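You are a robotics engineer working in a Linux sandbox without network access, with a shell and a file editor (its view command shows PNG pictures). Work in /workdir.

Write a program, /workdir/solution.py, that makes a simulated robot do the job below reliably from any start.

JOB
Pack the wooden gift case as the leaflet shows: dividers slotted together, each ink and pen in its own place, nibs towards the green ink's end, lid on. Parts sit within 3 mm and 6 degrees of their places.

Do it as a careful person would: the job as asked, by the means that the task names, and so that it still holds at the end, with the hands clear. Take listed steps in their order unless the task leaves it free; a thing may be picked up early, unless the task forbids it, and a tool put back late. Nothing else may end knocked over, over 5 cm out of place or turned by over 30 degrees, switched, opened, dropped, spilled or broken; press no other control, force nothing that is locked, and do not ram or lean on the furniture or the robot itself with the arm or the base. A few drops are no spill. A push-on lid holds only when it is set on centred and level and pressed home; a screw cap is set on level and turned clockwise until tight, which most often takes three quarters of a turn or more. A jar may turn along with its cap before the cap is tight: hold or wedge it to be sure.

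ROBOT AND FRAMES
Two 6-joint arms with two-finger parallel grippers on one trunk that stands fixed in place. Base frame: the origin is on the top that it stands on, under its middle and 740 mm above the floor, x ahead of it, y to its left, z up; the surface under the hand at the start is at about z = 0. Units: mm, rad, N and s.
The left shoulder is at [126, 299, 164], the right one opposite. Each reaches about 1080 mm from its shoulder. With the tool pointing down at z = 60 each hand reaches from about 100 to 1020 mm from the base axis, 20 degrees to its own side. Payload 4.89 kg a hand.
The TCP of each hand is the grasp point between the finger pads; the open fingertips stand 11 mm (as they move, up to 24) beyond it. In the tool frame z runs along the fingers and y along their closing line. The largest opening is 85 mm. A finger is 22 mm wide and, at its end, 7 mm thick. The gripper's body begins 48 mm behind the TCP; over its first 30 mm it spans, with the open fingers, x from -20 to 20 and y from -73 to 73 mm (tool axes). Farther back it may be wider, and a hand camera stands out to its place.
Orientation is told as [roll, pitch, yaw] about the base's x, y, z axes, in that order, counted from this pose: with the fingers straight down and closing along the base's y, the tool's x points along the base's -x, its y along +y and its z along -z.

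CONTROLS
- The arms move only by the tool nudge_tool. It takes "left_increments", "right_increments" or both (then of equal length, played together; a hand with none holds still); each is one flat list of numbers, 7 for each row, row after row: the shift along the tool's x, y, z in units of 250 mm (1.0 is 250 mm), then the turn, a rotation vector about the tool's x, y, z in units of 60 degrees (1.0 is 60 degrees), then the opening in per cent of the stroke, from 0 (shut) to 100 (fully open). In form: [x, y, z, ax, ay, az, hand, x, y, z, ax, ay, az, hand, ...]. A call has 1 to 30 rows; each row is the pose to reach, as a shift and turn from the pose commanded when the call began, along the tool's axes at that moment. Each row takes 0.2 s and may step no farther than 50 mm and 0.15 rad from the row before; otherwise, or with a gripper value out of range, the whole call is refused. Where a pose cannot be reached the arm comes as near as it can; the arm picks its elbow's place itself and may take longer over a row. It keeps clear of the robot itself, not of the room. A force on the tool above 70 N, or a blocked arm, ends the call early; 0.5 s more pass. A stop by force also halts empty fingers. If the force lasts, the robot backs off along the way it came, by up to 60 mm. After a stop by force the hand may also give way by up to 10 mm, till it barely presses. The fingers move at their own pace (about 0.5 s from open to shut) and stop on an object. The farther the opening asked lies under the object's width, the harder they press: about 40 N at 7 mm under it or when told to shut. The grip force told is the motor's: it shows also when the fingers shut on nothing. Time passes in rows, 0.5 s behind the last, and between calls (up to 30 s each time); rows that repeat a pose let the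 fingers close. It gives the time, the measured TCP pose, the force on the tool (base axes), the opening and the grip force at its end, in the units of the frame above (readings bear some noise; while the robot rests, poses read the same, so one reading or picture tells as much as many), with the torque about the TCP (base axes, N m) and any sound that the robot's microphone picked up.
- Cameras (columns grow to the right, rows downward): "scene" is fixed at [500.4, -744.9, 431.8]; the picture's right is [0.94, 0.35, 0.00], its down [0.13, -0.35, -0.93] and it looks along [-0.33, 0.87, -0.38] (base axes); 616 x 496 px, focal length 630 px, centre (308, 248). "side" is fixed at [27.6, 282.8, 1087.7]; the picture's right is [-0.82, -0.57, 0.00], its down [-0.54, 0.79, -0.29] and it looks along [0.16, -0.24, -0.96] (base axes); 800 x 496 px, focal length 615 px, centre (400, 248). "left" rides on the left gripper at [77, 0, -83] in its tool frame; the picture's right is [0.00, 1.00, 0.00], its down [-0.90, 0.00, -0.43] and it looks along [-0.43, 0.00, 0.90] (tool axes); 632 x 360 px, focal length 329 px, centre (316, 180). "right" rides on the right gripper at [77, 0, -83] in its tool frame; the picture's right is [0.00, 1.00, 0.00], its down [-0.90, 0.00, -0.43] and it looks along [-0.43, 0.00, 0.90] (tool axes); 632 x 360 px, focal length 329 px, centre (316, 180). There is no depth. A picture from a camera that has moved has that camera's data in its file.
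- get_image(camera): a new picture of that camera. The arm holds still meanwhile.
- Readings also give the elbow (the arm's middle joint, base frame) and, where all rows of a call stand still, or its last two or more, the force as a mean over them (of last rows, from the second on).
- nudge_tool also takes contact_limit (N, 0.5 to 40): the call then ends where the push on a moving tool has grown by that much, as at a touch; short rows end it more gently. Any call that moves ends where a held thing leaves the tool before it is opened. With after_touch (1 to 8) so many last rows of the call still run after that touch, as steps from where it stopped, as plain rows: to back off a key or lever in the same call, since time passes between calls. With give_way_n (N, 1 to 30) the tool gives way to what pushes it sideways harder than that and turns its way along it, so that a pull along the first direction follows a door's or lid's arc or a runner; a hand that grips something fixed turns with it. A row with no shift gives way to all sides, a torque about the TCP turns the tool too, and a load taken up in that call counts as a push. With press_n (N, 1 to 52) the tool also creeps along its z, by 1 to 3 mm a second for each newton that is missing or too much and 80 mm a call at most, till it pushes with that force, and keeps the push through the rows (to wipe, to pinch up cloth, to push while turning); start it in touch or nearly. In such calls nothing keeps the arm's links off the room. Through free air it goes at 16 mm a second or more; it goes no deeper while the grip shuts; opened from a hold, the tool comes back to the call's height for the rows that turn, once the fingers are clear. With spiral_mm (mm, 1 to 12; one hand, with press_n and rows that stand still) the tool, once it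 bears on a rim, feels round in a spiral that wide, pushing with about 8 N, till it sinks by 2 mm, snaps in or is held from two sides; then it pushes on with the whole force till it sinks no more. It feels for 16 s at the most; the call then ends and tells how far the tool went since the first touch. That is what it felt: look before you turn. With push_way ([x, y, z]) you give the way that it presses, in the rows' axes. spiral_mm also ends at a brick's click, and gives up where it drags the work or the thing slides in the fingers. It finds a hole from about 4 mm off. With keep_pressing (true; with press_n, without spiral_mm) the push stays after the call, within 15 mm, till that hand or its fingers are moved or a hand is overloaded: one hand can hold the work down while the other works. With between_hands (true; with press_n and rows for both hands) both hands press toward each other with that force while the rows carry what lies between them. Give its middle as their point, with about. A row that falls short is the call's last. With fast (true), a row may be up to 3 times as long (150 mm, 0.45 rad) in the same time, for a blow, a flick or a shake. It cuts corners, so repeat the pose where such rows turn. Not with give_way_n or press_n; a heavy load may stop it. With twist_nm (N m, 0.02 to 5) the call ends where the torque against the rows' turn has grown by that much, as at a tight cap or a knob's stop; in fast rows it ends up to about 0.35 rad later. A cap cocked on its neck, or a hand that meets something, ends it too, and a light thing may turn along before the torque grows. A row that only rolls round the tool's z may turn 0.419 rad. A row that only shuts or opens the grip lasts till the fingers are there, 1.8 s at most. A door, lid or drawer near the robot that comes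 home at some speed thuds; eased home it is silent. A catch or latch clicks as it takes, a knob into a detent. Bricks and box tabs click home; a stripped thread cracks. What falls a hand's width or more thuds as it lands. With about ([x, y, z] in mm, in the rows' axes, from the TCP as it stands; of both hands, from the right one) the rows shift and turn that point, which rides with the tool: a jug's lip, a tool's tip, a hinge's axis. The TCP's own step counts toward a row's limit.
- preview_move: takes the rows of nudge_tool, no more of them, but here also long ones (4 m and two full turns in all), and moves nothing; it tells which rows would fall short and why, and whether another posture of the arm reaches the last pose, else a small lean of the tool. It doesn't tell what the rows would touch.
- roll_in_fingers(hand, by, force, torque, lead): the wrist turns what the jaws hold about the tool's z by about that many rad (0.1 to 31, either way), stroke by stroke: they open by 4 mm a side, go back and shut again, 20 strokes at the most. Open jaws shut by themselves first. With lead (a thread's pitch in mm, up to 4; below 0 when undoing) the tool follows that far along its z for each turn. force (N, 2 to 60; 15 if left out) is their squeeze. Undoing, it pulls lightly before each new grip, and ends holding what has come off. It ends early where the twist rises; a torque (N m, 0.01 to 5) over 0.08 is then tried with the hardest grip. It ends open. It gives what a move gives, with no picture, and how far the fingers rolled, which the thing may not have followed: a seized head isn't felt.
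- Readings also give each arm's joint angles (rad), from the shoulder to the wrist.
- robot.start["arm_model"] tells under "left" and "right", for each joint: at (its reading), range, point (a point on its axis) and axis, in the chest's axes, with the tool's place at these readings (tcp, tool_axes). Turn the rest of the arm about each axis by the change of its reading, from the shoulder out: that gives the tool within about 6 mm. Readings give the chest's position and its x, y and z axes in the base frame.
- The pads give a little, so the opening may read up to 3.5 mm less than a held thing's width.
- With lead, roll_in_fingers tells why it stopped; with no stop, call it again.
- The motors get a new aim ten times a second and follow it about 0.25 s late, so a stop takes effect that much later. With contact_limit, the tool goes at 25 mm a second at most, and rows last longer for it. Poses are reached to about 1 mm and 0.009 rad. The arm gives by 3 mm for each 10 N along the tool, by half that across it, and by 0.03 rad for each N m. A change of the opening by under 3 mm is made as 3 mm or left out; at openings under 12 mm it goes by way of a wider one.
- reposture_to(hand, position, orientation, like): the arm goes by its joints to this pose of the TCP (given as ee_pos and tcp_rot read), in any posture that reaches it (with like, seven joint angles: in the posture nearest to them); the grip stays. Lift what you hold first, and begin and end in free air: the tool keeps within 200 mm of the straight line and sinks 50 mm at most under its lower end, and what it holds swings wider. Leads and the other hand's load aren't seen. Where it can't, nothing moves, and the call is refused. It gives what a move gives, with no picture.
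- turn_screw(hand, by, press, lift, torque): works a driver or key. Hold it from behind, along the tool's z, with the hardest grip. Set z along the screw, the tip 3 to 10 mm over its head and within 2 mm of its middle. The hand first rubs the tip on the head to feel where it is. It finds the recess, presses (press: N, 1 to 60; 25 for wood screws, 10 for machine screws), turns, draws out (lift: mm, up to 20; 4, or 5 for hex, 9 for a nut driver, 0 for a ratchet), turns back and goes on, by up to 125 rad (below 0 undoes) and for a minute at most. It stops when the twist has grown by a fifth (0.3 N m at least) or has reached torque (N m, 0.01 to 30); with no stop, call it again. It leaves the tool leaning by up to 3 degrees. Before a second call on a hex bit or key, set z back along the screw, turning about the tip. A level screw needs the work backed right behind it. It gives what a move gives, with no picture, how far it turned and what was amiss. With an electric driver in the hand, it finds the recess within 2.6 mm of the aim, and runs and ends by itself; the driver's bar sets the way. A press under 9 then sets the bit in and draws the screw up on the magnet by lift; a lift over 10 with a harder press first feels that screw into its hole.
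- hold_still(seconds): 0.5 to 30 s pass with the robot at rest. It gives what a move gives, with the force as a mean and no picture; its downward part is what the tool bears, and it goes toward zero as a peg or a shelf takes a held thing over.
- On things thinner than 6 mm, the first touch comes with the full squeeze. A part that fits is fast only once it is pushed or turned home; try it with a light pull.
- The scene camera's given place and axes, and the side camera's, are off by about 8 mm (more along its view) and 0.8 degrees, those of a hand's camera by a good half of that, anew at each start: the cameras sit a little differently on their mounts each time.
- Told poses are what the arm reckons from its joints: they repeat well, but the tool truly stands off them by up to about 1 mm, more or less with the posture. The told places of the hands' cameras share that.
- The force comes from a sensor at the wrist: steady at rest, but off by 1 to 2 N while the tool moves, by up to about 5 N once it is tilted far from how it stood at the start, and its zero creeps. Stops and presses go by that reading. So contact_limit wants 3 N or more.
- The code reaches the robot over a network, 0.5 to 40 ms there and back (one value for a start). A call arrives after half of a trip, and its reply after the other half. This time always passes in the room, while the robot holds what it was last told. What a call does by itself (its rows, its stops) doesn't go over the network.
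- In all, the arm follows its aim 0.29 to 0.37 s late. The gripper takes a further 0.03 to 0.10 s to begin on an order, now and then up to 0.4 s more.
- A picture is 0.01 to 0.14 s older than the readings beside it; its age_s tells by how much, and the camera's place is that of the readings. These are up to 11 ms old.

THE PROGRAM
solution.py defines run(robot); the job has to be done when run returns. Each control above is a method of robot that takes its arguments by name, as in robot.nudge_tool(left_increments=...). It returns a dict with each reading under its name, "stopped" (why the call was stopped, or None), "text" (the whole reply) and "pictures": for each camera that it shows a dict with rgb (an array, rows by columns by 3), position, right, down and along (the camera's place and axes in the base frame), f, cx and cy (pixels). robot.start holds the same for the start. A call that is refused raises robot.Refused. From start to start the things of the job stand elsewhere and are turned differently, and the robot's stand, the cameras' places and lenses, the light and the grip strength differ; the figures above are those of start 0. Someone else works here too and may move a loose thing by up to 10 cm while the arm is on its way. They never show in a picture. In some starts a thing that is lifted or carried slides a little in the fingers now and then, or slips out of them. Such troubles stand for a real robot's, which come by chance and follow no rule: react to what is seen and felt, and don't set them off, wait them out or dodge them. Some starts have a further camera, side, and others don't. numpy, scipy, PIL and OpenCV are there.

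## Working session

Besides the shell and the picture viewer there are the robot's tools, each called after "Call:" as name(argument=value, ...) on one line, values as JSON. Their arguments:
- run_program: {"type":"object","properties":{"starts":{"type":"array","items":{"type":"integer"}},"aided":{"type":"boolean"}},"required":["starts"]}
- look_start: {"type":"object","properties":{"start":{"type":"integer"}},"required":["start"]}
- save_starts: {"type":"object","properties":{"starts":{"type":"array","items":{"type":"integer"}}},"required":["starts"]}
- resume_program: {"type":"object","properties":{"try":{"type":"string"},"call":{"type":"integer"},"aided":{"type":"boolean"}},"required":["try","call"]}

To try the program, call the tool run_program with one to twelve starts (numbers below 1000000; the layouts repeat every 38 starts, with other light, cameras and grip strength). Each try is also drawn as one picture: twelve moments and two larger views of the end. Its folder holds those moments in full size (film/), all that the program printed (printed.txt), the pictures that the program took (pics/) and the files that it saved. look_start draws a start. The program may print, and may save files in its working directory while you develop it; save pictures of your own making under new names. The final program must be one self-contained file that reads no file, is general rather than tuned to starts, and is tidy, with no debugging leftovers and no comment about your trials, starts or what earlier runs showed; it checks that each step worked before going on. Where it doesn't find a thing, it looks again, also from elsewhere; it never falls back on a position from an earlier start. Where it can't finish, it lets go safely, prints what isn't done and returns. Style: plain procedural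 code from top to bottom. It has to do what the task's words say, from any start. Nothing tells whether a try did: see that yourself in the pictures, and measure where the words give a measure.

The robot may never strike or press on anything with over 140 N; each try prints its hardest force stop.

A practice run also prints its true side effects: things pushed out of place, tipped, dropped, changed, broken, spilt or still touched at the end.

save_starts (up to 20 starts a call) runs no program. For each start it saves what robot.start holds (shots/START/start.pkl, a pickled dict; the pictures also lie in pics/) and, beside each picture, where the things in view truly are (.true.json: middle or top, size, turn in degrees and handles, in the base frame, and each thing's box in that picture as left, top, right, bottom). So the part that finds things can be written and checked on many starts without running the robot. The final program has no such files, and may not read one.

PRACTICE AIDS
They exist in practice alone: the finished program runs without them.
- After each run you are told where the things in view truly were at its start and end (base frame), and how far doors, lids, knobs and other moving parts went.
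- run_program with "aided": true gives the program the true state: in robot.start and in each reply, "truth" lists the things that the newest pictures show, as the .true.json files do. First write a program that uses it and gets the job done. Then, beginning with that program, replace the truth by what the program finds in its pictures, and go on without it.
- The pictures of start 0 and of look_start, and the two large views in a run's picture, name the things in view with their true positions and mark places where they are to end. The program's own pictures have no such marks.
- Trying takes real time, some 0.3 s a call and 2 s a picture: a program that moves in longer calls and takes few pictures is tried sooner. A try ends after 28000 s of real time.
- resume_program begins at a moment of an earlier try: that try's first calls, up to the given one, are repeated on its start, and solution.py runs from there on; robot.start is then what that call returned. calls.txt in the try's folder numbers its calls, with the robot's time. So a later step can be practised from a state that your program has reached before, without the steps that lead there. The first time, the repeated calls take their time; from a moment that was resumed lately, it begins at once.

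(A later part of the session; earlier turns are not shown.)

```bash
cd /workdir && cat dev/p7_task.py
```

```text
# ---------------------------------------------------------------- handling

SHELF = 34.5            # the top of the dividers in the case
CASE_FLOOR, KNOB_TOP = 5.5, 52.0
PEN_HEIGHT, PEN_OPENING, PEN_ROWS = 30.2, 12.4, (12.5, -12.5)
MARK_ON_REST, MARK_IN_CASE = 0.06, 0.032        # the least match that counts as a pen
SPINS = np.radians(np.arange(0, 360, 20))
BOTTLE_BALLS = balls(vec(0, 0, -35), vec(0, 0, -20), 19, 2)
LID_BALLS = np.vstack([balls(vec(-80, -68, -35) * [side, side, 1], vec(80 * way, -68 * way, -35), 18, 7)
                       for side in (-1, 1) for way in (-1, 1)])
LEANS = (0, 0.15, -0.15, 0.3, -0.3, 0.45, -0.45, 0.6, -0.6)


def shifted(frame, along=0.0, across=0.0, up=0.0):
    return frame[0] + frame[1] @ vec(along, across, up), frame[1]


def hover(hand, pose, opening):
    rise(hand)
    now.opening[hand] = opening
    travel(hand, *raised(pose, HOVER))


def pick_up(plan, frame, width, shape, slack=2.0):
    """Grips the item that has this frame and lifts it. Gives its frame as the hand sees it."""
    hand, pose = plan.hand, tool_for(plan.held, frame)
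    go(hand, *raised(pose, 20))
    if feel_way(hand, [pose], 4, 6) > slack:
        raise Trouble("the fingers met something on their way down")
    if abs(set_jaws(hand, 0) - width) > 3.5:
        set_jaws(hand, width + 16)
        raise Trouble("the fingers did not get hold of it")
    held = held_as(hand, frame)[0] * [1, 0, 1], plan.held[1]
    now.load[hand], now.taken_from = moved_balls(shape, held), now.aim[hand]
    glide(hand, line(pose, raised(pose, 12), 4) + line(raised(pose, 12), raised(pose, HOVER), 22))
    return held


def let_go(hand, opening):
    now.load[hand] = None
    set_jaws(hand, opening)
    pose = now.aim[hand]
    glide(hand, line(pose, raised(pose, 24), 8) + line(raised(pose, 24), raised(pose, HOVER)))


def press_on(frames, grips):
    """Presses a thing down with the shut fingertips. Tells whether it then sits at the height of its frame."""
    plan = plan_move(grips, frames, frames)
    pose = tool_for(plan.held, frames[plan.source])
    hover(plan.hand, pose, 0)
    go(plan.hand, *raised(pose, 26))
    short = feel_way(plan.hand, [raised(pose, -12)], 1.2, 20) - 12
    say("press", short, read(plan.hand, "force"))
    let_go(plan.hand, 0)
    return -4 < short <= 2.3


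def check_case(hand, hide):
    """Measures the case anew from where the hand is, or from higher up if too little of it shows from there."""
    fit = refit_box([hide(take_picture(hand))], CASE, now.case)
    say("case", to_local(now.case, np.append(fit.place[:2], 0))[:2], 1000 * (fit.place[2] - now.case[2]), fit.share, fit.cover)
    if fit.share > 0.7 and fit.cover > 0.2:
        now.case = fit.place
    else:
        now.case, _ = look_for(hand, CASE, now.case, hide)


def bring_over(hand, held, seat, low, high, height=HOVER):
    """Carries the load, a block from low to high, over its seat and measures the case from there."""
    travel(hand, *raised(tool_for(held, seat()), height))
    check_case(hand, lambda picture: without(picture, low, high, frame_of(hand, held)))
    pose = raised(tool_for(held, seat()), height)
    if np.linalg.norm(pose[0] - now.aim[hand][0]) > 6:
        travel(hand, *pose)
    return tool_for(held, seat())


def level_on_liner(hand, held, seat, across):
    """Sets a divider down on one side of the liner. That levels it and tells how deep it hangs in the fingers."""
    middle = (seat[0] - np.append(now.case[:2], 0)) @ seat[1][:, 1]
    height, idle = LINER_TOP + DIVIDER_HEIGHT - SHELF, idle_balls(hand)
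    poses = [tool_for(held, shifted(seat, 0, side * across - middle, height)) for side in (-1, 1)]
    pose = max(poses, key=lambda pose: min(clearance(hand, *pose, idle), 10) - np.linalg.norm(pose[0] - seat[0]) / 50)
    travel(hand, *raised(pose, 30))
    for _ in range(3):      # a divider that has turned in the fingers touches early, with one end
        short = feel_way(hand, [raised(pose, -6)], 2.5, 8) - 6
        if short < 1:
            break
    held = held_as(hand, raised(frame_of(hand, held), -short))[0], held[1]
    go(hand, *raised(now.aim[hand], 20), step=7)
    say("touch", short)
    if short < -4:
        raise Trouble("the divider did not touch the liner")
    return held


def slide_in(hand, held, seat, half):
    """Lowers a divider into its grooves, dips its near end and draws that to the wall, so that the far end clears.

    Tells how far above its seat the near end has stopped.
    """
    corner = vec(-half, 0, -DIVIDER_HEIGHT)

    def pose(inward, height, tilt):
        axes = seat[1] @ turned([0, -tilt, 0])
        return tool_for(held, (seat[0] + seat[1] @ (corner + [inward, 0, height]) - axes @ corner, axes))

    go(hand, *pose(1.2, 34, 0))
    if feel_way(hand, [pose(1.2, 26.5, 0), pose(1.4, 20, 0.036)], 1.3, 10) < 2:
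        feel_way(hand, [pose(-2.4, 20, 0.036)], 0.8, 4)
        wall = (tool_pose(hand)[0] - pose(0, 20, 0.036)[0]) @ seat[1][:, 0] - 0.3
        say("wall", wall)
        if feel_way(hand, [pose(wall, 15, 0.036), pose(wall, 10, 0), pose(wall, 2, 0)], 1.3, 8) < 2:
            say("friction", read(hand, "force")[2])
            feel_way(hand, [pose(wall, -2.5, 0)], 1.3, 12)
    return shifted(frame_of(hand, held), -half)[0][2] - seat[0][2]


def lifts_case(hand, held, low, high):
    """Lifts a divider that has stuck and looks whether the case has come along, as it does if that is wedged askew."""
    go(hand, *raised(now.aim[hand], 40), step=6)
    picture = without(take_picture(hand), low, high, frame_of(hand, held))
    standing = refit_box([picture], CASE, now.case).share
    picture.position = picture.position - 40 * UP
    say("hangs", standing, refit_box([picture], CASE, now.case).share)
    return standing < min(0.5, refit_box([picture], CASE, now.case).share)


def press_wedged_divider(hand, stuck, seat, half):
    """Sets the case down again, lets go of the divider and presses its ends home."""
    feel_way(hand, [raised(stuck, -4)], 2, 6)
    let_go(hand, 16)
    grips = [(10 * abs(lean), grip(0, 0, 0, lean, yaw)) for lean in LEANS[:5] for yaw in (0, np.pi)]
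    for _ in range(3):
        if all([press_on([shifted(seat, end * (half - 22))], grips) for end in (1, -1)]):
            return
    raise Trouble("it is wedged in its grooves")


def racked_divider(kind, slot):
    """The frame of the divider that stands in this slot of the rack."""
    hand = best_viewer(frame_at(now.rack, 0, slot)[0], 285)
    now.opening[hand] = 85
    now.rack, picture = look_for(hand, RACK, now.rack, spot=slot, slant=0.08, nearest=285)
    shift = divider_shift(picture, kind, frame_at(now.rack, 0, slot, RACKED_TOP))
    say("end", shift)
    if shift is None:
        raise Trouble("it does not stand in its slot of the rack")
    return frame_at(now.rack, shift, slot, RACKED_TOP)


def take_standing_divider(kind, frame, grips, seats):
    """Takes a divider by its top. Gives the plan for seating it, and its frame in the hand."""
    sources = [frame, (frame[0], frame[1] @ about_z(np.pi))]
    plan = plan_move(grips, sources, seats)
    say(kind, plan.hand, plan.heading, plan.cost, tool_angles(plan.held[1].T)[1])
    hover(plan.hand, tool_for(plan.held, sources[plan.source]), 26)
    return plan, pick_up(plan, sources[plan.source], 4, divider_balls(kind))


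def set_divider(kind, number, x, y, yaw, again):
    half, slot = DIVIDERS[kind].half, now.slots[kind][number]
    now.racked.discard(slot)
    grips = [(10 * abs(lean), grip(72 - half, -9, -19, lean)) for lean in LEANS]
    seats = [frame_at(now.case, x, y, SHELF, yaw + turn) for turn in (0, np.pi)]
    taken = take_fallen_divider(kind, slot, grips, seats) if again else None
    plan, held = taken or take_standing_divider(kind, racked_divider(kind, slot), grips, seats)
    hand = plan.hand

    def seat():
        return frame_at(now.case, x, y, SHELF, yaw + np.pi * plan.goal)

    block = vec(-half - 5, -4, -DIVIDER_HEIGHT), vec(half + 5, 4, 2)
    bring_over(hand, held, seat, *block)
    offsets = [(along, across) for across in (0, -0.8, 0.8) for along in (0, -2, 2)]
    while offsets:
        offset = offsets.pop(0)
        held = level_on_liner(hand, held, seat(), DIVIDERS[kind].liner)
        bring_over(hand, held, seat, *block, height=48)
        short = slide_in(hand, held, shifted(seat(), *offset), half)
        say("short", short, offset)
        if short < 2:
            return let_go(hand, 16)
        stuck = now.aim[hand]
        if lifts_case(hand, held, *block):
            return press_wedged_divider(hand, stuck, seat(), half)
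        go(hand, *raised(stuck, 60))
        kept = 0 if short > 25 else 1       # a stop at the grooves' mouth calls for a shift across, a lower one along
        offsets.sort(key=lambda other: other[kept] != offset[kept])
    raise Trouble("it does not go down into its grooves")


def divider_balls(kind):
    return balls(vec(10 - DIVIDERS[kind].half, 0, -15), vec(DIVIDERS[kind].half - 10, 0, -15), 12, 9)


def pen_views(hand, frame):
    """Two pictures of a pen that has about this frame, with its length across them."""
    across = np.arctan2(frame[1][1, 1], frame[1][0, 1])
    yaws = across + vec(0, np.pi, 0.4, -0.4, np.pi + 0.4, np.pi - 0.4)
    pictures = []
    for distance, slant in ((185, 0.05), (205, 0.3)):
        facing = tool_angles(now.aim[hand][1])[0]
        pictures.append(look_at(hand, frame[0], distance, slant,
                                sorted(yaws, key=lambda yaw: np.cos(yaw - facing) < 0)))
    if not any(pictures):
        raise Trouble("the pen cannot be looked at")
    return [picture for picture in pictures if picture is not None]


def pen_seat(y):
    return frame_at(now.case, -0.5, y, PEN_HEIGHT)


def straighten_pen(hand, held, found, seat):
    """Pinches a pen in the case with the very fingertips, which clear the dividers, and slides it to its place."""
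    feel_way(hand, [tool_for(held, found)], 1.5, 4)
    set_jaws(hand, 0)
    position, axes = tool_for(held, seat)
    go(hand, vec(position[0], position[1], now.aim[hand][0][2]), axes, step=1.5)
    let_go(hand, PEN_OPENING)


def check_pens(places):
    """Measures the pens in the case and moves those that have rolled or slid to the middle of their notches."""
    for _ in range(4):
        hand = best_viewer(pen_seat(0)[0], 170)
        now.opening[hand] = 85
        pictures = pen_views(hand, pen_seat(0))
        fit = refit_box(pictures, CASE, now.case)
        if fit.share < 0.65:
            now.case, _ = look_for(hand, CASE, now.case)
            continue
        now.case = fit.place
        found = {y: find_pen(pictures, np.append(pen_seat(y)[0][:2], now.case[2]), PEN_HEIGHT, vec(10, 5),
                             np.radians(np.arange(-4, 4.1, 0.5))) for y in places}
        say("pens", [(round(float(mark), 3), to_local(now.case, np.append(place[:2], 0))[:2].round(1).tolist()) for mark, place in found.values()], [to_local(now.case, np.array(k["centre"])).round(1).tolist() for k in now.robot.last if "gift pen" in k["name"]])
        if min(mark for mark, _ in found.values()) < MARK_IN_CASE:
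            raise Trouble("a pen is not seen in its notches")
        off = [y for y, (_, place) in found.items() if np.hypot(*(place - pen_seat(y)[0])[:2]) > 1.5]
        if not off:
            return
        for y in off:
            frame = np.append(found[y][1][:2], PEN_HEIGHT), pen_seat(y)[1]
            along = -22 - to_local(now.case, frame[0])[0] / 2
            grips = [(10 * abs(lean), grip(along, 0, -2, lean, yaw)) for lean in LEANS[:3] for yaw in (0, np.pi)]
            plan = plan_move(grips, [frame], [pen_seat(y)])
            hover(plan.hand, tool_for(plan.held, frame), PEN_OPENING)
            go(plan.hand, *raised(tool_for(plan.held, frame), 14))
            straighten_pen(plan.hand, plan.held, frame, pen_seat(y))
    raise Trouble("a pen does not stay in the middle of its notches")


def carry_pen(source, y):
    grips = [(10 * abs(lean) + cost, grip(along, 0, -13, lean, yaw)) for lean in LEANS[:3] for yaw in (0, np.pi)
             for cost, along in ((0, -17), (3, 15.5)) if abs(to_local(now.rest, shifted(source, along)[0])[0]) < 29]
    inward = y - 1.8 * np.sign(y)       # there the fingers can open beside the long divider
    plan = plan_move(grips, [source], [pen_seat(y)])
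    hand = plan.hand
    hover(hand, tool_for(plan.held, source), 24)
    held = pick_up(plan, source, 7, balls(vec(-75, 0, 0), vec(75, 0, 0), 6, 12))
    pose = bring_over(hand, held, lambda: pen_seat(inward), vec(-84, -8, -15), vec(84, 8, 7))
    go(hand, *raised(pose, 22))
    short = feel_way(hand, [raised(pose, -2.5)], 1.2, 3.5) - 2.5
    say("short", short, read(hand, "gripper_width"))
    if short > 15:
        raise Trouble("it does not go down into its notches")
    now.load[hand] = None
    set_jaws(hand, PEN_OPENING)
    held = held[0] - 11 * held[1][:, 2], held[1]
    go(hand, *raised(tool_for(held, pen_seat(inward)), 1.5), step=4)
    straighten_pen(hand, held, pen_seat(inward), pen_seat(y))


def set_pen(number, again):
    """The pens are of clear glass and look alike, so they are told by their order on the rest."""
    hand = best_viewer(np.append(now.rest[:2], 23), 170, ["left"])
    if again:
        measure_rest(hand)
    middle = frame_at(now.rest, 0, (22, -22)[number], 23)
    now.opening[hand] = 85
    pictures = pen_views(hand, middle)
    turns = np.radians(np.arange(-12, 12.1, 0.5))
    marks = [find_pen(pictures, vec(*middle[0][:2], now.rest[2] + way), 23, vec(45, 16), turns) for way in (0, np.pi)]
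    mark, place = max(marks, key=lambda found: found[0])
    say("pen", marks[0][0], marks[1][0], place)
    if mark > MARK_ON_REST:
        carry_pen(frame_at(place, z=23), PEN_ROWS[number])
    check_pens(PEN_ROWS[:number + 1])


def stands_in_case(picture, x, y):
    seat = to_base(now.case, vec(x, y, CASE_FLOOR + CAP_TOP))
    cap = fit_cap(picture, seat, 5)
    say("cap", None if cap is None else to_local(now.case, cap.middle) - [x, y, 0])
    return cap is not None and np.linalg.norm(cap.middle - seat) < 3


def find_ink(ink):
    """Looks for a bottle round where it was last seen or held, and then all over the table."""
    for spot in [place * [1, 1, 0] for place in (now.lost_at, now.inks.get(ink)) if place is not None]:
        picture = look_at(best_viewer(spot, 300), spot, 300)
        if picture is not None and (ink in note_inks([picture]) or stand_up_ink(ink, [picture])):
            return
    for shift in ((0, 0), (70, 60)):
        for hand in HANDS[::-1]:
            pictures = look_round(hand, shift)
            if ink in note_inks(pictures) or stand_up_ink(ink, pictures):
                return
    raise Trouble("it was not found")


def set_ink(ink, x, y, again):
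    if again:
        now.case, picture = look_for(best_viewer(frame_at(now.case)[0], 240), CASE, now.case)
        if stands_in_case(picture, x, y):
            return
    if again or ink not in now.inks:
        find_ink(ink)
    others = np.array([NOTHING[0, :3]] + [place for name, place in now.inks.items() if name != ink])
    sources = [(now.inks[ink], about_z(spin)) for spin in SPINS]
    spaces = [cdist([shifted(frame, 0, side)[0] for side in (-29, 29)], others).min() for frame in sources]
    sources = [frame for frame, space in zip(sources, spaces) if space >= min(24, max(spaces))]
    grips = [(10 * abs(lean), grip(0, -6, -14, lean)) for lean in LEANS]
    plan = plan_move(grips, sources, [frame_at(now.case, x, y, CASE_FLOOR + CAP_TOP, spin) for spin in SPINS])
    hand, source = plan.hand, sources[plan.source]
    say(ink, hand, plan.heading, plan.cost, tool_angles(plan.held[1].T)[1])
    hover(hand, tool_for(plan.held, source), 44)
    for height in (HOVER, 22):
        go(hand, *raised(tool_for(plan.held, source), height))
        if ink not in note_inks([take_picture(hand)]) or np.linalg.norm(now.inks[ink] - source[0]) > 12:
            raise Trouble("it is not where it was seen before")
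        source = now.inks[ink], source[1]
    held = pick_up(plan, source, 21.5, BOTTLE_BALLS)
    pose = bring_over(hand, held, lambda: frame_at(now.case, x, y, CASE_FLOOR + CAP_TOP, SPINS[plan.goal]),
                      vec(-22, -22, -64), vec(22, 22, 0))
    go(hand, *raised(pose, 44))
    short = feel_way(hand, [raised(pose, -2.5)], 2.0, 6) - 2.5
    say("short", short)
    if short > 15:
        raise Trouble("it does not go down into its place")
    let_go(hand, 34)
    if not stands_in_case(take_picture(hand), x, y):
        raise Trouble("it is not seen in its place")
    del now.inks[ink]


def knob_frames(place, height):
    return [frame_at(place, z=height + KNOB_TOP, yaw=turn) for turn in (0, np.pi)]


def knob_grips(middle, lowest):
    return [(10 * abs(lean) + abs(wrap(yaw, np.pi / 2)), grip(0, middle, lowest, lean, yaw))
            for lean in LEANS[:5] for yaw in np.radians([0, 45, 90, 135])]


def work_in(hand):
    """Presses lightly on the lid while it circles and twists a little, so that it drops over the liner."""
    position, axes = now.aim[hand]
    poses = [(position + min(3, 0.5 * (k + 1), 0.7 * (21 - k)) * vec(np.cos(0.9 * k), np.sin(0.9 * k), 0),
              about_z(0.03 * np.sin(0.6 * k)) @ axes) for k in range(22)]
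    play(hand, poses, press_n=8)
    now.aim[hand] = tool_pose(hand)


def carry_lid():
    plan = plan_move(knob_grips(-7, -16), knob_frames(now.lid, 0), knob_frames(now.case, CASE.top))
    hand = plan.hand

    def source():
        return knob_frames(now.lid, 0)[plan.source]

    def seat():
        return knob_frames(now.case, CASE.top)[plan.goal]

    now.opening[hand] = 44
    now.case, _ = look_for(hand, CASE, now.case, yaw=tool_angles(tool_for(plan.held, seat())[1])[0])
    now.lid, picture = look_for(hand, LID, now.lid, yaw=tool_angles(tool_for(plan.held, source())[1])[0])
    now.knob = Record(hand=hand, colour=colour_at(picture, source()[0] + 6 * CIRCLE))
    say("lid", hand, plan.heading, plan.cost, tool_angles(plan.held[1].T))
    hover(hand, tool_for(plan.held, source()), 44)
    fit = refit_box([take_picture(hand)], LID, now.lid)
    say("lid", fit.place - now.lid, fit.share, fit.cover)
    if fit.share < 0.6 or np.hypot(*(fit.place - now.lid)[:2]) > 2:
        raise Trouble("it is not where it was seen before")
    pose = tool_for(pick_up(plan, source(), 22, LID_BALLS), seat())
    travel(hand, *raised(pose, HOVER - 25))
    go(hand, *raised(pose, 24))
    short = feel_way(hand, [raised(pose, -4)], 1.2, 12) - 4
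    say("short", short)
    if not -2.5 < short < 15:
        raise Trouble("it does not come down on the case")
    if short > 1:
        work_in(hand)
    now.lost_at = seat()[0]     # should it prove to sit badly, it is fetched from there
    let_go(hand, 40)


def set_lid(again):
    """Carries the lid to the case and presses it home with the shut fingertips, which also tells how high it sits."""
    if again and now.lost_at is not None:
        fetch_lid()
    check_pens(PEN_ROWS)
    carry_lid()
    if not press_on(knob_frames(now.case, CASE.top), knob_grips(0, 0)):
        raise Trouble("it does not sit level on the case")
```

```bash
cd /workdir && cat dev/p8_fallen.py dev/p9_run.py
```

```text
# ---------------------------------------------------------------- taking up what has fallen over
# One hand pinches the lying thing from above and passes it to the other, which takes it as it is to stand.

MEETINGS = [(vec(x, y, 250), spin) for spin in (0, 0.4, -0.4, 0.8, -0.8) for x in (330, 270, 390) for y in (0, 80, -80)]


def ground(points):
    """How high the things that are known to stand on the table reach at these points."""
    blocks = [(now.case, (0, 0), CASE.half, LINER_TOP), (now.lid, (0, 0), LID.half, LID.top),
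              (now.rack, (0, 0), RACK.half, RACK.top), (now.rest, (0, 0), REST.half, REST.top)]
    blocks += [(now.rack, (0, slot), (92, 3), RACKED_TOP) for slot in now.racked]
    blocks += [(now.rest, (48 * side, 0), (5, 50), 28) for side in (-1, 1)]
    blocks += [(now.rest, (0, 22 * side), (110, 6), 28) for side in (-1, 1)]
    blocks += [(vec(0, 0, 0), place[:2], BOTTLE_RADIUS, CAP_TOP) for place in now.inks.values()]
    blocks += [(vec(0, 0, 0), place[:2], 70, 200) for place in (*ARM_BASE.values(), POLE[0])]
    return np.max([top * np.all(np.abs(to_local(place, points)[:, :2] - middle) < half, axis=1)
                   for place, middle, half, top in blocks], axis=0)


def fingers_fit(frame, size, along):
    """Whether the fingers have room on both sides of a lying thing; size is half its length, width and height."""
    spots = np.array([[along + x, side * (size[1] + out), 6 * (out > 14) - size[2] / 2]
                      for x in (-12, -4, 4, 12) for side in (-1, 1) for out in (2, 6, 10, 14, 17, 21)])
    spots = frame[0] + spots @ frame[1].T
    return np.all(ground(spots) < spots[:, 2] + 3)


def heading_of(frame):
    return np.arctan2(frame[1][1, 0], frame[1][0, 0])


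def way_clear(frame, size, alongs):
    """The shortest lengthwise shift that takes a lying thing over level ground to where the fingers fit,
    and whether they have room to push it there from behind."""
    def runs_into_something(low, high, width, step):
        underside = np.mgrid[low:high:40j, -width:width:6j, -size[2]:-size[2]:1j].reshape(3, -1).T
        points = frame[0] + step + underside @ frame[1].T
        return np.any(ground(points) > points[:, 2] + 5)

    ways = []
    for way in (-1, 1):
        run, behind = 0, True
        for shift in way * np.arange(0, 130, 4):
            step = shift * about_z(heading_of(frame))[:, 0]
            behind = behind and not runs_into_something(-way * size[0], -way * (size[0] + 30), 7, step)
            if runs_into_something(-size[0], size[0], 0.8 * size[1], step):
                break
            run = run + 1 if any(fingers_fit((frame[0] + step, frame[1]), size, along) for along in alongs) else 0
            if run == 3:
                ways.append((abs(shift) - 60 * behind, shift, behind))
                break
    if not ways:
        raise Trouble("it lies where the fingers have no room")
    return min(ways)[1:]


def push_clear(frame, size, alongs):
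    """Pushes a lying thing out from between its neighbours with the shut fingertips, from behind or from on top."""
    shift, behind = way_clear(frame, size, alongs)
    spot = (size[0] + 17, -size[2] / 2) if behind else (size[0] / 2, size[2])
    start = shifted(frame, -np.sign(shift) * spot[0], 0, spot[1])[0], about_z(heading_of(frame))
    end = shifted(start, shift + 6 * np.sign(shift) if behind else 1.6 * shift)      # on top they also slide over it
    say("push", shift, behind)
    grips = [(10 * abs(lean), grip(0, 0, 0, lean, yaw)) for lean in LEANS for yaw in (0, np.pi)]
    plan = plan_move(grips, [start], [end])
    pose = tool_for(plan.held, start)
    hover(plan.hand, pose, 0)
    go(plan.hand, *raised(pose, 25))
    short = feel_way(plan.hand, [raised(pose, -6)], 2, 5) - 6
    say("behind", short, read(plan.hand, "force"))
    if short < (2 if behind else 10):
        go(plan.hand, *raised(now.aim[plan.hand], 0.8 if behind else -1.5))
        feel_way(plan.hand, [(now.aim[plan.hand][0] + end[0] - start[0], pose[1])], 4, 12)
    let_go(plan.hand, 0)


def backed(pose, distance=120.0):
    return pose[0] - distance * pose[1][:, 2], pose[1]


def choose_meeting(giver, given, taken):
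    """The best poses at which both hands hold one thing, each leaning in from its own side, with these grips."""
    hands, best = (giver, other_hand(giver)), Record(cost=np.inf)
    down, apart = unit(given[1][2] + taken[1][2]), unit(given[1][2] - taken[1][2])
    for point, spin in MEETINGS:
        way = about_z(spin) @ vec(0, -SIDE[giver], 0)
        frame = point, np.column_stack([-UP, way, np.cross(way, UP)]) @ np.array([down, apart, np.cross(down, apart)])
        poses = tool_for(given, frame), tool_for(taken, frame)
        shapes = [arm_shape(hand, *pose) for hand, pose in zip(hands, poses)]
        if None not in shapes and gap(shapes[0].gripper, shapes[1].gripper) > 15:
            room, mark = np.min([ease(hand, backed(pose, distance), all_balls(other)[:-len(HAND_BALLS)])
                                 for hand, pose, other in zip(hands, poses, shapes[::-1])
                                 for distance in (0, 60, 120)], axis=0)
            if room > 3 and (25 - mark) / 4 < best.cost:
                best = Record(cost=(25 - mark) / 4, giver=giver, taken=taken, poses=poses)
    return best


def hand_over(meeting, given, width, shape):
    """Passes a thing to the other hand, where it is this wide. Gives its frame in that hand; None if it missed."""
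    giver, taker, taken, (giving, taking) = meeting.giver, other_hand(meeting.giver), meeting.taken, meeting.poses
    take_turn(taker)
    now.opening[taker] = width + 45
    travel(taker, *backed(taking))
    travel(giver, *giving)
    taking = tool_for(taken, frame_of(giver, given))
    go(taker, *backed(taking, 40), step=20)
    if feel_way(taker, [taking], 4, 8) > 2 or abs(set_jaws(taker, 0) - width) > 3.5:
        set_jaws(taker, width + 45)
        go(taker, *backed(taking), step=20)
        park(taker)
        return None
    held = held_as(taker, frame_of(giver, given))[0] * [1, 0, 1], taken[1]
    now.load[giver], now.load[taker] = None, moved_balls(shape, held)
    set_jaws(giver, read(giver, "gripper_width") + 16)
    go(giver, *backed(giving), step=15)
    return held


def lay_down(hand, held, size, near):
    """Lays a pinched thing on a free strip of the table. It may have swung down, so it is lowered from high up."""
    strip = np.mgrid[-1:1:20j, -1:1:7j, 0:0:1j].reshape(3, -1).T * (size + 28)
    places = []
    for spot, spin in product(free_spots(size[1] + 28, near), SPINS[::2]):
        points = spot + strip @ about_z(spin).T
        if not ground(points).any() and gap(np.pad(points, ((0, 0), (0, 1))), now.tall_things) > 0:
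            places.append((spot + size[2] * UP, about_z(spin)))
    plan = choose_move([(0, held)], places[:40], places[:40], [hand]) if places else Record(cost=np.inf)
    if plan.cost == np.inf:
        raise Trouble("there is no free strip to lay it on")
    pose = tool_for(held, places[plan.goal])
    take_turn(hand, plan.heading)
    travel(hand, *raised(pose, 2 * size[0] + 20))
    set_down(hand, pose[0][2])
    now.lost_at = places[plan.goal][0]


def within(outer, inner):
    """A frame that is given within another one, as seen from where that one is given."""
    return outer[0] + outer[1] @ inner[0], outer[1] @ inner[1]


def take_lying(frame, size, holds, grips, goals, width, shape):
    """Takes up a lying thing so that it can go to one of the goals. Gives the plan for that and its frame in the hand.
    Each hold is a place along it to pinch, and the frame that it has for standing, seen from its lying frame."""
    free = [(along, standing) for along, standing in holds if fingers_fit(frame, size, along)]
    if not free:
        push_clear(frame, size, [along for along, _ in holds])
        raise Trouble("it had to be pushed clear of its neighbours")
    options = []
    for giver in HANDS:
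        second = choose_move(grips, goals, goals, [other_hand(giver)])
        for (along, standing), yaw in product(free, (0, np.pi)):
            pinches = [(15 * abs(lean), grip(along, 0, -7 - size[2] / 2, lean, yaw)) for lean in LEANS]
            first = choose_move(pinches, [frame], [frame], [giver])
            if first.cost + second.cost < np.inf:
                meeting = choose_meeting(giver, within(first.held, standing), second.held)
                options.append((first, meeting, second, standing))
    options = [(sum(plan.cost for plan in option[:3]), *option) for option in options if option[1].cost < np.inf]
    if not options:
        raise Trouble("it lies where the hands cannot take it up")
    _, first, meeting, second, standing = min(options, key=lambda option: option[0])
    say("take", first.hand, first.cost, meeting.cost, second.cost, tool_angles(first.held[1].T)[1], tool_angles(second.held[1].T)[1])
    take_turn(first.hand, first.heading)
    hover(first.hand, tool_for(first.held, frame), 2 * size[1] + 12)
    pinched = pick_up(first, frame, 2 * size[1], moved_balls(shape, standing), slack=7)
    try_travel(first.hand, *raised(now.aim[first.hand], 1.4 * size[0]))      # its far end may swing down
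    held = hand_over(meeting, within(pinched, standing), width, shape)
    if held is None:
        lay_down(first.hand, pinched, size, frame[0])
        raise Trouble("the other hand could not take it over")
    now.taken_from = tool_for(held, goals[second.goal])
    take_turn(second.hand, second.heading)
    return second, held


def three_views(target, hands=HANDS):
    hand = best_viewer(target, 280, hands)
    now.opening[hand], yaw = 85, tool_angles(now.aim[hand][1])[0]
    pictures = [look_at(hand, target, 280, slant, yaw + turn + ROUND_ABOUT)
                for turn, slant in ((0, 0.05), (1.5, 0.4), (-1.5, 0.4))]
    if pictures.count(None) > 1:
        raise Trouble("the place where it fell cannot be looked at")
    return [picture for picture in pictures if picture is not None]


def free_spots(radius, near):
    """Places on the table, in both hands' reach, that have this much room round them; the nearest come first."""
    disc = np.vstack([share * radius * CIRCLE for share in (0.3, 0.65, 1)])
    spots = [vec(x, y, 0) for x in range(200, 500, 20) for y in range(-400, 200, 20)]
    spots = [spot for spot in spots
             if not ground(spot + disc).any() and gap(np.append(spot, radius)[None], now.tall_things) > 0]
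    if not spots:
        raise Trouble("there is no free spot to put it")
    return sorted(spots, key=lambda spot: np.hypot(*(spot - near)[:2]))


def take_fallen_divider(kind, slot, grips, seats):
    """Looks from three sides for a divider that has fallen, and takes it up; None if none is seen."""
    target = (frame_at(now.rack, 0, slot)[0] if now.lost_at is None else now.lost_at) * [1, 1, 0] + RACK.top * UP
    pictures, half = three_views(target), DIVIDERS[kind].half
    for other in now.racked:
        pictures = [without(picture, vec(-92, -3, RACK.top), vec(92, 3, RACKED_TOP + 1), frame_at(now.rack, 0, other))
                    for picture in pictures]
    say("truth", [(to_local(now.rack, np.array(k["centre"])).round().tolist(), round(wrap(k["yaw"] - np.degrees(now.rack[2]), 180)), k["tilt"]) for k in now.robot.last if kind in k["name"] and np.hypot(*(np.array(k["centre"]) - target)[:2]) < 60])
    outside = [without_box(picture, CASE, now.case, 2) for picture in pictures]
    upright = find_standing_divider(outside, kind, slot, target)
    frame = None if upright and now.lost_at is None else find_lying_divider(pictures, kind, target)
    if frame is None and upright is None:
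        return None
    if frame is None:
        now.lost_at = upright[0]        # should this grip fail, a lying one is looked for first
        return take_standing_divider(kind, upright, grips, seats)
    roll = np.arcsin(frame[1][2, 1])
    say("lies", to_local(now.rack, frame[0]), np.degrees(heading_of(frame) - now.rack[2]), frame[1][2])
    now.lost_at, frame = frame[0], (frame[0], frame[1] @ turned([-roll * (abs(roll) < 0.2), 0, 0]))
    holds = [(end * (half - 13), (vec(0, DIVIDER_HEIGHT / 2, 0), np.array([[end, 0, 0], [0, 0, 1], [0, -end, 0]])))
             for end in (-1, 1)]
    plan, held = take_lying(frame, vec(half, DIVIDER_HEIGHT / 2, 2), holds, grips, seats, 4, divider_balls(kind))
    homes = [tool_for(held, frame_at(now.rack, 0, slot, RACKED_TOP, turn)) for turn in (0, np.pi)]
    now.taken_from, now.lost_at = max(homes, key=lambda pose: clearance(plan.hand, *pose)), None
    return plan, held


def stand_up_ink(ink, pictures):
    """Looks for this bottle lying on the table and stands it on a free spot. Tells whether it was found."""
    sightings = [find_lying_bottle(picture, ink, below(picture), 300) for picture in pictures]
    for mark, frame in sorted(sightings, key=lambda found: -found[0])[:2]:
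        picture = look_at(best_viewer(frame[0], 220), frame[0], 220, 0) if mark > 0.2 else None
        mark, frame = (0, None) if picture is None else find_lying_bottle(picture, ink, frame[0], 90)
        if mark > 0.45:
            break
    else:
        return False
    now.lost_at, _ = frame[0], now.inks.pop(ink, None)
    say("lies", frame[0], np.degrees(heading_of(frame)), [(k["centre"], k["yaw"], k["tilt"]) for k in now.robot.last if ink + " ink" in k["name"]])
    goals = [(spot + CAP_TOP * UP, about_z(spin))
             for spot in free_spots(50, vec(340, -60, 0))[:30:3] for spin in SPINS[::3]]
    holds = [(-11, (vec(CAP_TOP / 2, 0, 0), np.array([[0, 0, 1], [0, -1, 0], [1, 0, 0]])))]
    size = vec(CAP_TOP / 2, BOTTLE_RADIUS, BOTTLE_RADIUS)
    plan, _ = take_lying(frame, size, holds, [(0, grip(0, -5, -11, 0))], goals, 21.5, BOTTLE_BALLS)
    put_back(plan.hand)
    now.inks[ink], now.lost_at = goals[plan.goal][0], None
    return True


def fetch_lid():
    """Takes the lid by its knob from wherever it lies, even aslant, and lays it on a free part of the table."""
    target = now.lost_at * [1, 1, 0] + KNOB_TOP * UP
    mark, middle = find_knob(three_views(target, [now.knob.hand]), now.knob.colour, target)
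    if mark < 0.3:
        raise Trouble("its knob is not seen")
    now.lid = vec(-900, 0, 0)       # it no longer takes up its first place
    sources = [(middle + 9 * UP, about_z(spin)) for spin in SPINS]
    goals = [(spot + KNOB_TOP * UP, about_z(spin)) for spot in free_spots(140, middle)[:40:8] for spin in SPINS[::2]]
    plan = plan_move([(10 * abs(lean), grip(0, -7, -14, lean)) for lean in LEANS[:5]], sources, goals)
    hover(plan.hand, tool_for(plan.held, sources[plan.source]), 44)
    held = pick_up(plan, sources[plan.source], 22, LID_BALLS, slack=7)
    now.lid, now.lost_at, now.taken_from = goals[plan.goal][0] * [1, 1, 0], None, tool_for(held, goals[plan.goal])
    put_back(plan.hand)
    now.lid, _ = look_for(plan.hand, LID, now.lid)


# ---------------------------------------------------------------- the job

TRIES = 8
STEPS = [("finding the things", survey)]
STEPS += [(f"long divider {k + 1}", set_divider, "long", k, 0, y, 0) for k, y in enumerate((32, -32))]
STEPS += [(f"notched divider {k + 1}", set_divider, "notched", k, x, 0, np.pi / 2) for k, x in enumerate((0, 44, -44))]
STEPS += [("blue pen", set_pen, 0), ("red pen", set_pen, 1)]
STEPS += [(f"{ink} ink", set_ink, ink, (-66, -22, 22, 66)[k % 4], 54 if k < 4 else -54)
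          for k, ink in enumerate(INK_HUES)]
STEPS += [("lid", set_lid)]


def set_down(hand, height):
    """Lowers the load until it bears, at the most to this height of the tool, and lets go of it."""
    position, axes = now.aim[hand]
    feel_way(hand, [(vec(position[0], position[1], height), axes)], 2, 10)
    let_go(hand, read(hand, "gripper_width") + 14)


def put_back(hand):
    rise(hand, 140)
    travel(hand, *raised(now.taken_from, HOVER))
    go(hand, *raised(now.taken_from, 30))
    set_down(hand, now.taken_from[0][2] - 6)


def free_hands(last_resort):
    """Puts what a hand still holds back where it came from; as a last resort, down where it is."""
    for hand in HANDS:
        if now.load[hand] is not None:
            succeeds("putting it back", put_back, hand)
        if now.load[hand] is not None and last_resort:
            succeeds("setting it down", set_down, hand, TIP_REACH + 5)
    return all(load is None for load in now.load.values())


def succeeds(name, action, *values):
    """Tries an action. Whatever stops it, a failed check or a refused call, is printed and ends that action only."""
    try:
        action(*values)
        return True
    except Exception as trouble:
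        print(f"{name}: {trouble}")
        say("TROUBLE", name, trouble)
        return False


def carry_out(name, step, *values):
    now.lost_at = None
    for attempt in range(TRIES):
        now.robot.tag = step.__name__; say("STEP", name) if attempt else None
        if free_hands(attempt > 1) and succeeds(name, step, *values, attempt > 0):
            return True
    return False


def run(robot):
    begin(robot)
    left_to_do = list(STEPS)
    while left_to_do and carry_out(*left_to_do[0]):
        left_to_do.pop(0)
    free_hands(True)
    for hand in HANDS:
        succeeds(f"parking the {hand} arm", park, hand)
    print("Not done: " + ", ".join(step[0] for step in left_to_do) if left_to_do else "The case is packed and closed.")
```

```bash
cd /workdir && cat dev/p4z_fallen.py; cat dev/p0_head.py
```

```text
# ---------------------------------------------------------------- finding what has fallen over
# A lying thing's frame has its origin in the thing's middle, x along its length and z upward.
# A divider's top edge lies at +y, a bottle's cap at +x.

def patches(picture, image, place, height, reach, pitch):
    """A function that gives, for each spot of a level view, the image's mean over a patch at an offset from it."""
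    view, seen = (level_view(picture, layer, place, height, (reach, reach), pitch)
                  for layer in (image, picture.free.astype(np.float32)))

    def patch(x, y, length, width):
        size, shift = (int(length / pitch) | 1, int(width / pitch) | 1), (-round(y / pitch), -round(x / pitch))
        share = cv2.blur(seen, size, borderType=cv2.BORDER_CONSTANT)
        mean = cv2.blur(view * seen, size, borderType=cv2.BORDER_CONSTANT) / np.maximum(share, 0.01)
        return np.roll(np.where(share > 0.5, mean, np.nan), shift, (0, 1))

    return patch


def best_match(layers, target, height, reach, marks_of, turns):
    """The highest mark round target, and its place, over these turns. A layer is a picture and an image of it."""
    best, pitch = (-np.inf, None), 1.5
    for turn in turns:
        place = vec(target[0], target[1], turn)
        marks = np.nan_to_num(marks_of(*(patches(*layer, place, height, reach, pitch) for layer in layers)), nan=-9)
        row, column = np.unravel_index(np.argmax(marks), marks.shape)
        if marks[row, column] > best[0]:
            shift = (vec(column, row) - len(marks) // 2) * pitch
            best = marks[row, column], np.append(to_base(place, np.append(shift, 0))[:2], turn)
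    return best


def find_standing_divider(pictures, kind, slot, target):
    """The frame of a divider that leans in a slot of the rack or stands on its edge near target, or None."""
    half, fits = DIVIDERS[kind].half, []

    def marks_of(*views):
        def step(first, second):
            return np.mean([np.nan_to_num(patch(*first) - patch(*second)).clip(0, 0.5) for patch in views], axis=0)

        steps = [step((side * half / 2, 0, half, 3), (side * half / 2, 6 * across, half, 3))
                 for side in (-1, 1) for across in (-1, 1)]
        steps += [step((side * (half - 3), 0, 4, 3), (side * (half + 3), 0, 4, 3)) for side in (-1, 1)]
        return np.prod(steps, axis=0) ** (1 / 6)

    layers = [(picture, top_image(picture, kind)) for picture in pictures]
    for middle, height, turn in ((frame_at(now.rack, 0, slot)[0], RACKED_TOP, 15),
                                 (target, RACK.top + DIVIDER_HEIGHT, 90), (target, DIVIDER_HEIGHT, 90)):
        turns = now.rack[2] + np.radians(np.arange(-turn, turn + 0.1))
        mark, place = best_match(layers, middle, height, 170, marks_of, turns)
        if height == RACKED_TOP or abs(ground(frame_at(place)[0][None])[0] + DIVIDER_HEIGHT - height) < 7:
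            fits.append((mark, place, height))
    say("fits", [(round(float(m), 2), p.round(1).tolist(), h) for m, p, h in fits])
    mark, place, height = max(fits, key=lambda fit: fit[0])
    say("standing", float(mark), place, height)
    along, across, _ = to_local(now.rack, frame_at(place)[0])
    if mark < (0.2 if height == RACKED_TOP and abs(across - slot) < 9 else 0.27):
        return None
    if height == RACKED_TOP:
        return frame_at(now.rack, along, min(SLOTS, key=lambda other: abs(other - across)), height)
    return frame_at(place, z=height)


def divider_outline(picture, half, frame):
    """The edges that a lying divider shows against what is round it, in its own frame."""
    eye = (camera_pose(picture)[0] - frame[0]) @ frame[1]
    rim = np.array([[-1, -1, 0], [1, -1, 0], [1, 1, 0], [-1, 1, 0]]) * vec(half, DIVIDER_HEIGHT / 2, 0)
    edges = []
    for start, end in zip(rim, np.roll(rim, -1, 0)):
        along = unit(end - start)
        inward = np.cross(UP, along)
        face = 2 * UP * np.sign(eye[2]) * np.sign((eye - start) @ inward)
        edges.append(edge(start + face + 3 * along, end + face - 3 * along, inward, 1 + 2 * abs(along[0])))
    return np.vstack(edges)


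def fit_divider(pictures, kind, frame):
    """Fits a lying divider's outline in pictures from several sides. Gives a mark for the fit, and its frame."""
    def moved(values):
        return frame[0] + values[:3], frame[1] @ turned(values[3:])

    values, images = np.zeros(6), [wood_image(picture, kind) for picture in pictures]
    for reach in (9, 6, 4, 2, 2):
        position, axes = moved(values)
        outlines = [divider_outline(picture, DIVIDERS[kind].half, (position, axes)) for picture in pictures]
        hits = [find_edges(picture, outline @ axes.T + [position, 0 * UP, 0 * UP], reach, image, 0.04)
                for picture, outline, image in zip(pictures, outlines, images)]

        def misfit(tried):
            position, axes = moved(tried)
            return np.concatenate([misses(picture, hit, outline[:, 0] @ axes.T + position)
                                   for picture, hit, outline in zip(pictures, hits, outlines)])

        values = solve(misfit, values, np.zeros(6), vec(0.02, 0.02, 0.05, 8, 5, 2), max(0.6, reach / 4))
    seen = np.vstack([outline[hit.visible, 2] for outline, hit in zip(outlines, hits)])
    good = np.vstack([outline[hit.found, 2] for outline, hit in zip(outlines, hits)])[np.abs(misfit(values)) < 1.2]
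    shares = [((good @ way > 0.5).sum() + 5) / ((seen @ way > 0.5).sum() + 10) for way in CIRCLE[::6]]
    return np.prod(shares) ** 0.25, moved(values)


def guess_divider(pictures, kind, target, height):
    """The frame of the strip that looks most like a divider lying at this height."""
    half = DIVIDERS[kind].half

    def marks_of(*views):
        def step(first, second):
            return np.mean([np.nan_to_num(patch(*first) - patch(*second)).clip(-0.3, 0.3) for patch in views], axis=0)

        steps = [step((x, 10 * side, half, 6), (x, 19 * side, half, 6))
                 for x in (-half / 2, half / 2) for side in (-1, 1)]
        steps += [step((side * (half - 6), 0, 8, 22), (side * (half + 6), 0, 8, 22)) for side in (-1, 1)]
        return np.mean(steps, axis=0)

    layers = [(picture, np.log(wood_image(picture, kind))) for picture in pictures]
    return frame_at(best_match(layers, target, height, 230, marks_of, np.radians(np.arange(0, 180, 3)))[1], z=height)


def find_lying_divider(pictures, kind, target):
    """The frame of a divider that lies on its side near target, or None."""
    def best_of(guesses):
        fits = [fit_divider(pictures, kind, guess) for guess in guesses]
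        return max(fits, key=lambda fit: fit[0] * (fit[1][1][2, 2] > 0.4))

    outside = [without_box(picture, CASE, now.case, 2) for picture in pictures]
    views = [(outside, height) for height in (3, 14, 28)] + [([picture], 14) for picture in outside] + [(pictures, 37)]
    guesses = [guess_divider(some, kind, target, height) for some, height in views]
    mark, frame = best_of((position + across * axes[:, 1], axes @ turned([roll, 0, 0])) for position, axes in guesses
                          for across, roll in ((0, 0), (-5, 0), (5, 0), (0, -0.7), (0, 0.7)))
    say("lying", mark)
    if mark < 0.65 or frame[1][2, 2] < 0.4:
        return None
    cuts = np.array([[x + along, y + across, 0]
                     for x, y in DIVIDERS[kind].cuts for along in (-1, 0, 1) for across in (-4, 0, 4)])

    def brightness_in_cuts(way):
        return sum(np.log(sample(picture.grey, project(picture, cuts @ way[1].T + way[0])[None]) + 12).mean()
                   for picture in pictures)

    return min((frame, (frame[0], frame[1] @ about_z(np.pi))), key=brightness_in_cuts)


def find_lying_bottle(picture, ink, target, reach):
    """The mark and frame of what looks most like a lying bottle of this ink: a white cap before a coloured body."""
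    for cap in find_caps(picture):
        picture = without(picture, vec(-15, -15, -CAP_TOP), vec(15, 15, 0), (cap.middle, np.eye(3)))
    smooth = cv2.GaussianBlur(picture.rgb, (0, 0), 1.0) + 6
    hue, saturation, _ = np.moveaxis(cv2.cvtColor(smooth, cv2.COLOR_RGB2HSV), 2, 0)
    coloured = (np.abs(wrap(hue - INK_HUES[ink], 360)) < 22) * (2.5 * saturation / saturation_of(ink) - 0.8).clip(0, 1)
    layers = [(picture, np.log(picture.rgb.min(axis=2) + 12)), (picture, coloured.astype(np.float32))]

    def marks_of(white, colour):
        steps = [white(19, 0, 13, 19) - np.nan_to_num(white(*beside), nan=4.0)
                 for beside in ((31, 0, 7, 19), (19, 15, 13, 7), (19, -15, 13, 7), (5, 0, 10, 22))]
        body = np.mean([colour(-5, 13 * side, 22, 10) - np.nan_to_num(colour(-5, 23 * side, 22, 7))
                        for side in (-1, 1)], axis=0)
        return (np.clip(steps, 0, 1.2).prod(axis=0) * (colour(4, 0, 10, 22) * body.clip(0, 1)) ** 2) ** 0.25

    mark, place = best_match(layers, target, BOTTLE_RADIUS, reach, marks_of, np.radians(np.arange(0, 360, 6)))
    say("lying", mark, place)
    return mark, frame_at(place, z=BOTTLE_RADIUS)


def find_knob(pictures, colour, target):
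    """A mark and the middle of the lid's knob: a patch of its colour that all pictures see at one spot in space."""
    def likeness(picture):
        tint = np.log((cv2.GaussianBlur(picture.rgb, (0, 0), 1.0) + 6) / (colour + 6))
        return np.exp(-tint.var(axis=2) / 0.004).astype(np.float32)

    def marks_of(*views):
        rings = [np.mean([patch(*(20 * way[:2]), 10, 10) for way in CIRCLE[::3]], axis=0) for patch in views]
        return np.mean([np.nan_to_num(patch(0, 0, 22, 22) - ring) for patch, ring in zip(views, rings)], axis=0)

    layers = [(picture, likeness(picture)) for picture in pictures]
    fits = [(*best_match(layers, target, height, 200, marks_of, [0]), height) for height in range(36, 112, 2)]
    mark, place, height = max(fits, key=lambda fit: fit[0])
    say("knob", float(mark), place, height)
    return mark, vec(place[0], place[1], height)
"""Packs the ink gift case: dividers, pens, inks and lid, in the leaflet's order."""
import re
from itertools import product
from types import SimpleNamespace as Record

import cv2
import numpy as np
from scipy.ndimage import median_filter
from scipy.spatial.distance import cdist
from scipy.spatial.transform import Rotation

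UP = np.array([0.0, 0.0, 1.0])
CIRCLE = np.array([[np.cos(a), np.sin(a), 0] for a in np.arange(24) * np.pi / 12])
HANDS = ("left", "right")
now = Record()      # the robot, its last readings and what has been found so far


class Trouble(Exception):
    """A step did not work out."""


class Slipped(Trouble):
    """What the hand held has fallen."""


def vec(*values):
    return np.array(values, float)


def wrap(angle, period=2 * np.pi):
    return (angle + period / 2) % period - period / 2


def turned(rotvec):
    return Rotation.from_rotvec(rotvec).as_matrix()


def turn_between(first, second):
    return Rotation.from_matrix(first.T @ second).as_rotvec()


def about_z(angle):
    c, s = np.cos(angle), np.sin(angle)
    return np.array([[c, -s, 0], [s, c, 0], [0, 0, 1]])


def unit(v):
    return v / np.linalg.norm(v, axis=-1, keepdims=True)
```

```bash
cd /workdir && cat runs/059_start164/printed.txt | tail -20; ls runs/059_start164/pics | tail -40; sed -n 440,470p runs/059_start164/calls.txt | cut -c1-200
```

```text
green ink: it slipped out of the fingers
teal ink: it slipped out of the fingers
teal ink: it lies where the fingers have no room
teal ink: it lies where the fingers have no room
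teal ink: it lies where the fingers have no room
teal ink: it lies where the fingers have no room
teal ink: it lies where the fingers have no room
teal ink: it lies where the fingers have no room
teal ink: it lies where the fingers have no room
Not done: teal ink, blue ink, purple ink, pink ink, lid
503_left.json
503_left.png
507_left.json
507_left.png
510_left.json
510_left.png
513_left.json
513_left.png
516_left.json
516_left.png
519_left.json
519_left.png
522_left.json
522_left.png
525_left.json
525_left.png
528_left.json
528_left.png
531_left.json
531_left.png
534_left.json
534_left.png
537_left.json
537_left.png
540_left.json
540_left.png
543_left.json
543_left.png
546_left.json
546_left.png
549_left.json
549_left.png
552_left.json
552_left.png
556_left.json
556_left.png
559_left.json
559_left.png
562_left.json
562_left.png
440 630.4 s nudge_tool
441 630.4 s get_image
442 632.1 s nudge_tool
443 632.2 s get_image
444 633.6 s nudge_tool
445 635.6 s nudge_tool
446 637.1 s nudge_tool
447 639.7 s nudge_tool
448 639.7 s preview_move
449 641.2 s nudge_tool
450 642.4 s hold_still
451 642.4 s preview_move
452 643.9 s nudge_tool
453 643.9 s get_image
454 644.0 s preview_move
455 645.6 s nudge_tool
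456 645.7 s get_image
457 647.2 s preview_move
458 648.6 s nudge_tool
459 648.6 s get_image
460 649.2 s preview_move
461 650.9 s nudge_tool
462 650.9 s get_image
463 651.0 s preview_move
464 652.4 s nudge_tool
465 652.5 s get_image
466 654.1 s preview_move
467 655.5 s nudge_tool
468 655.5 s get_image
469 656.0 s preview_move
470 657.7 s nudge_tool
```

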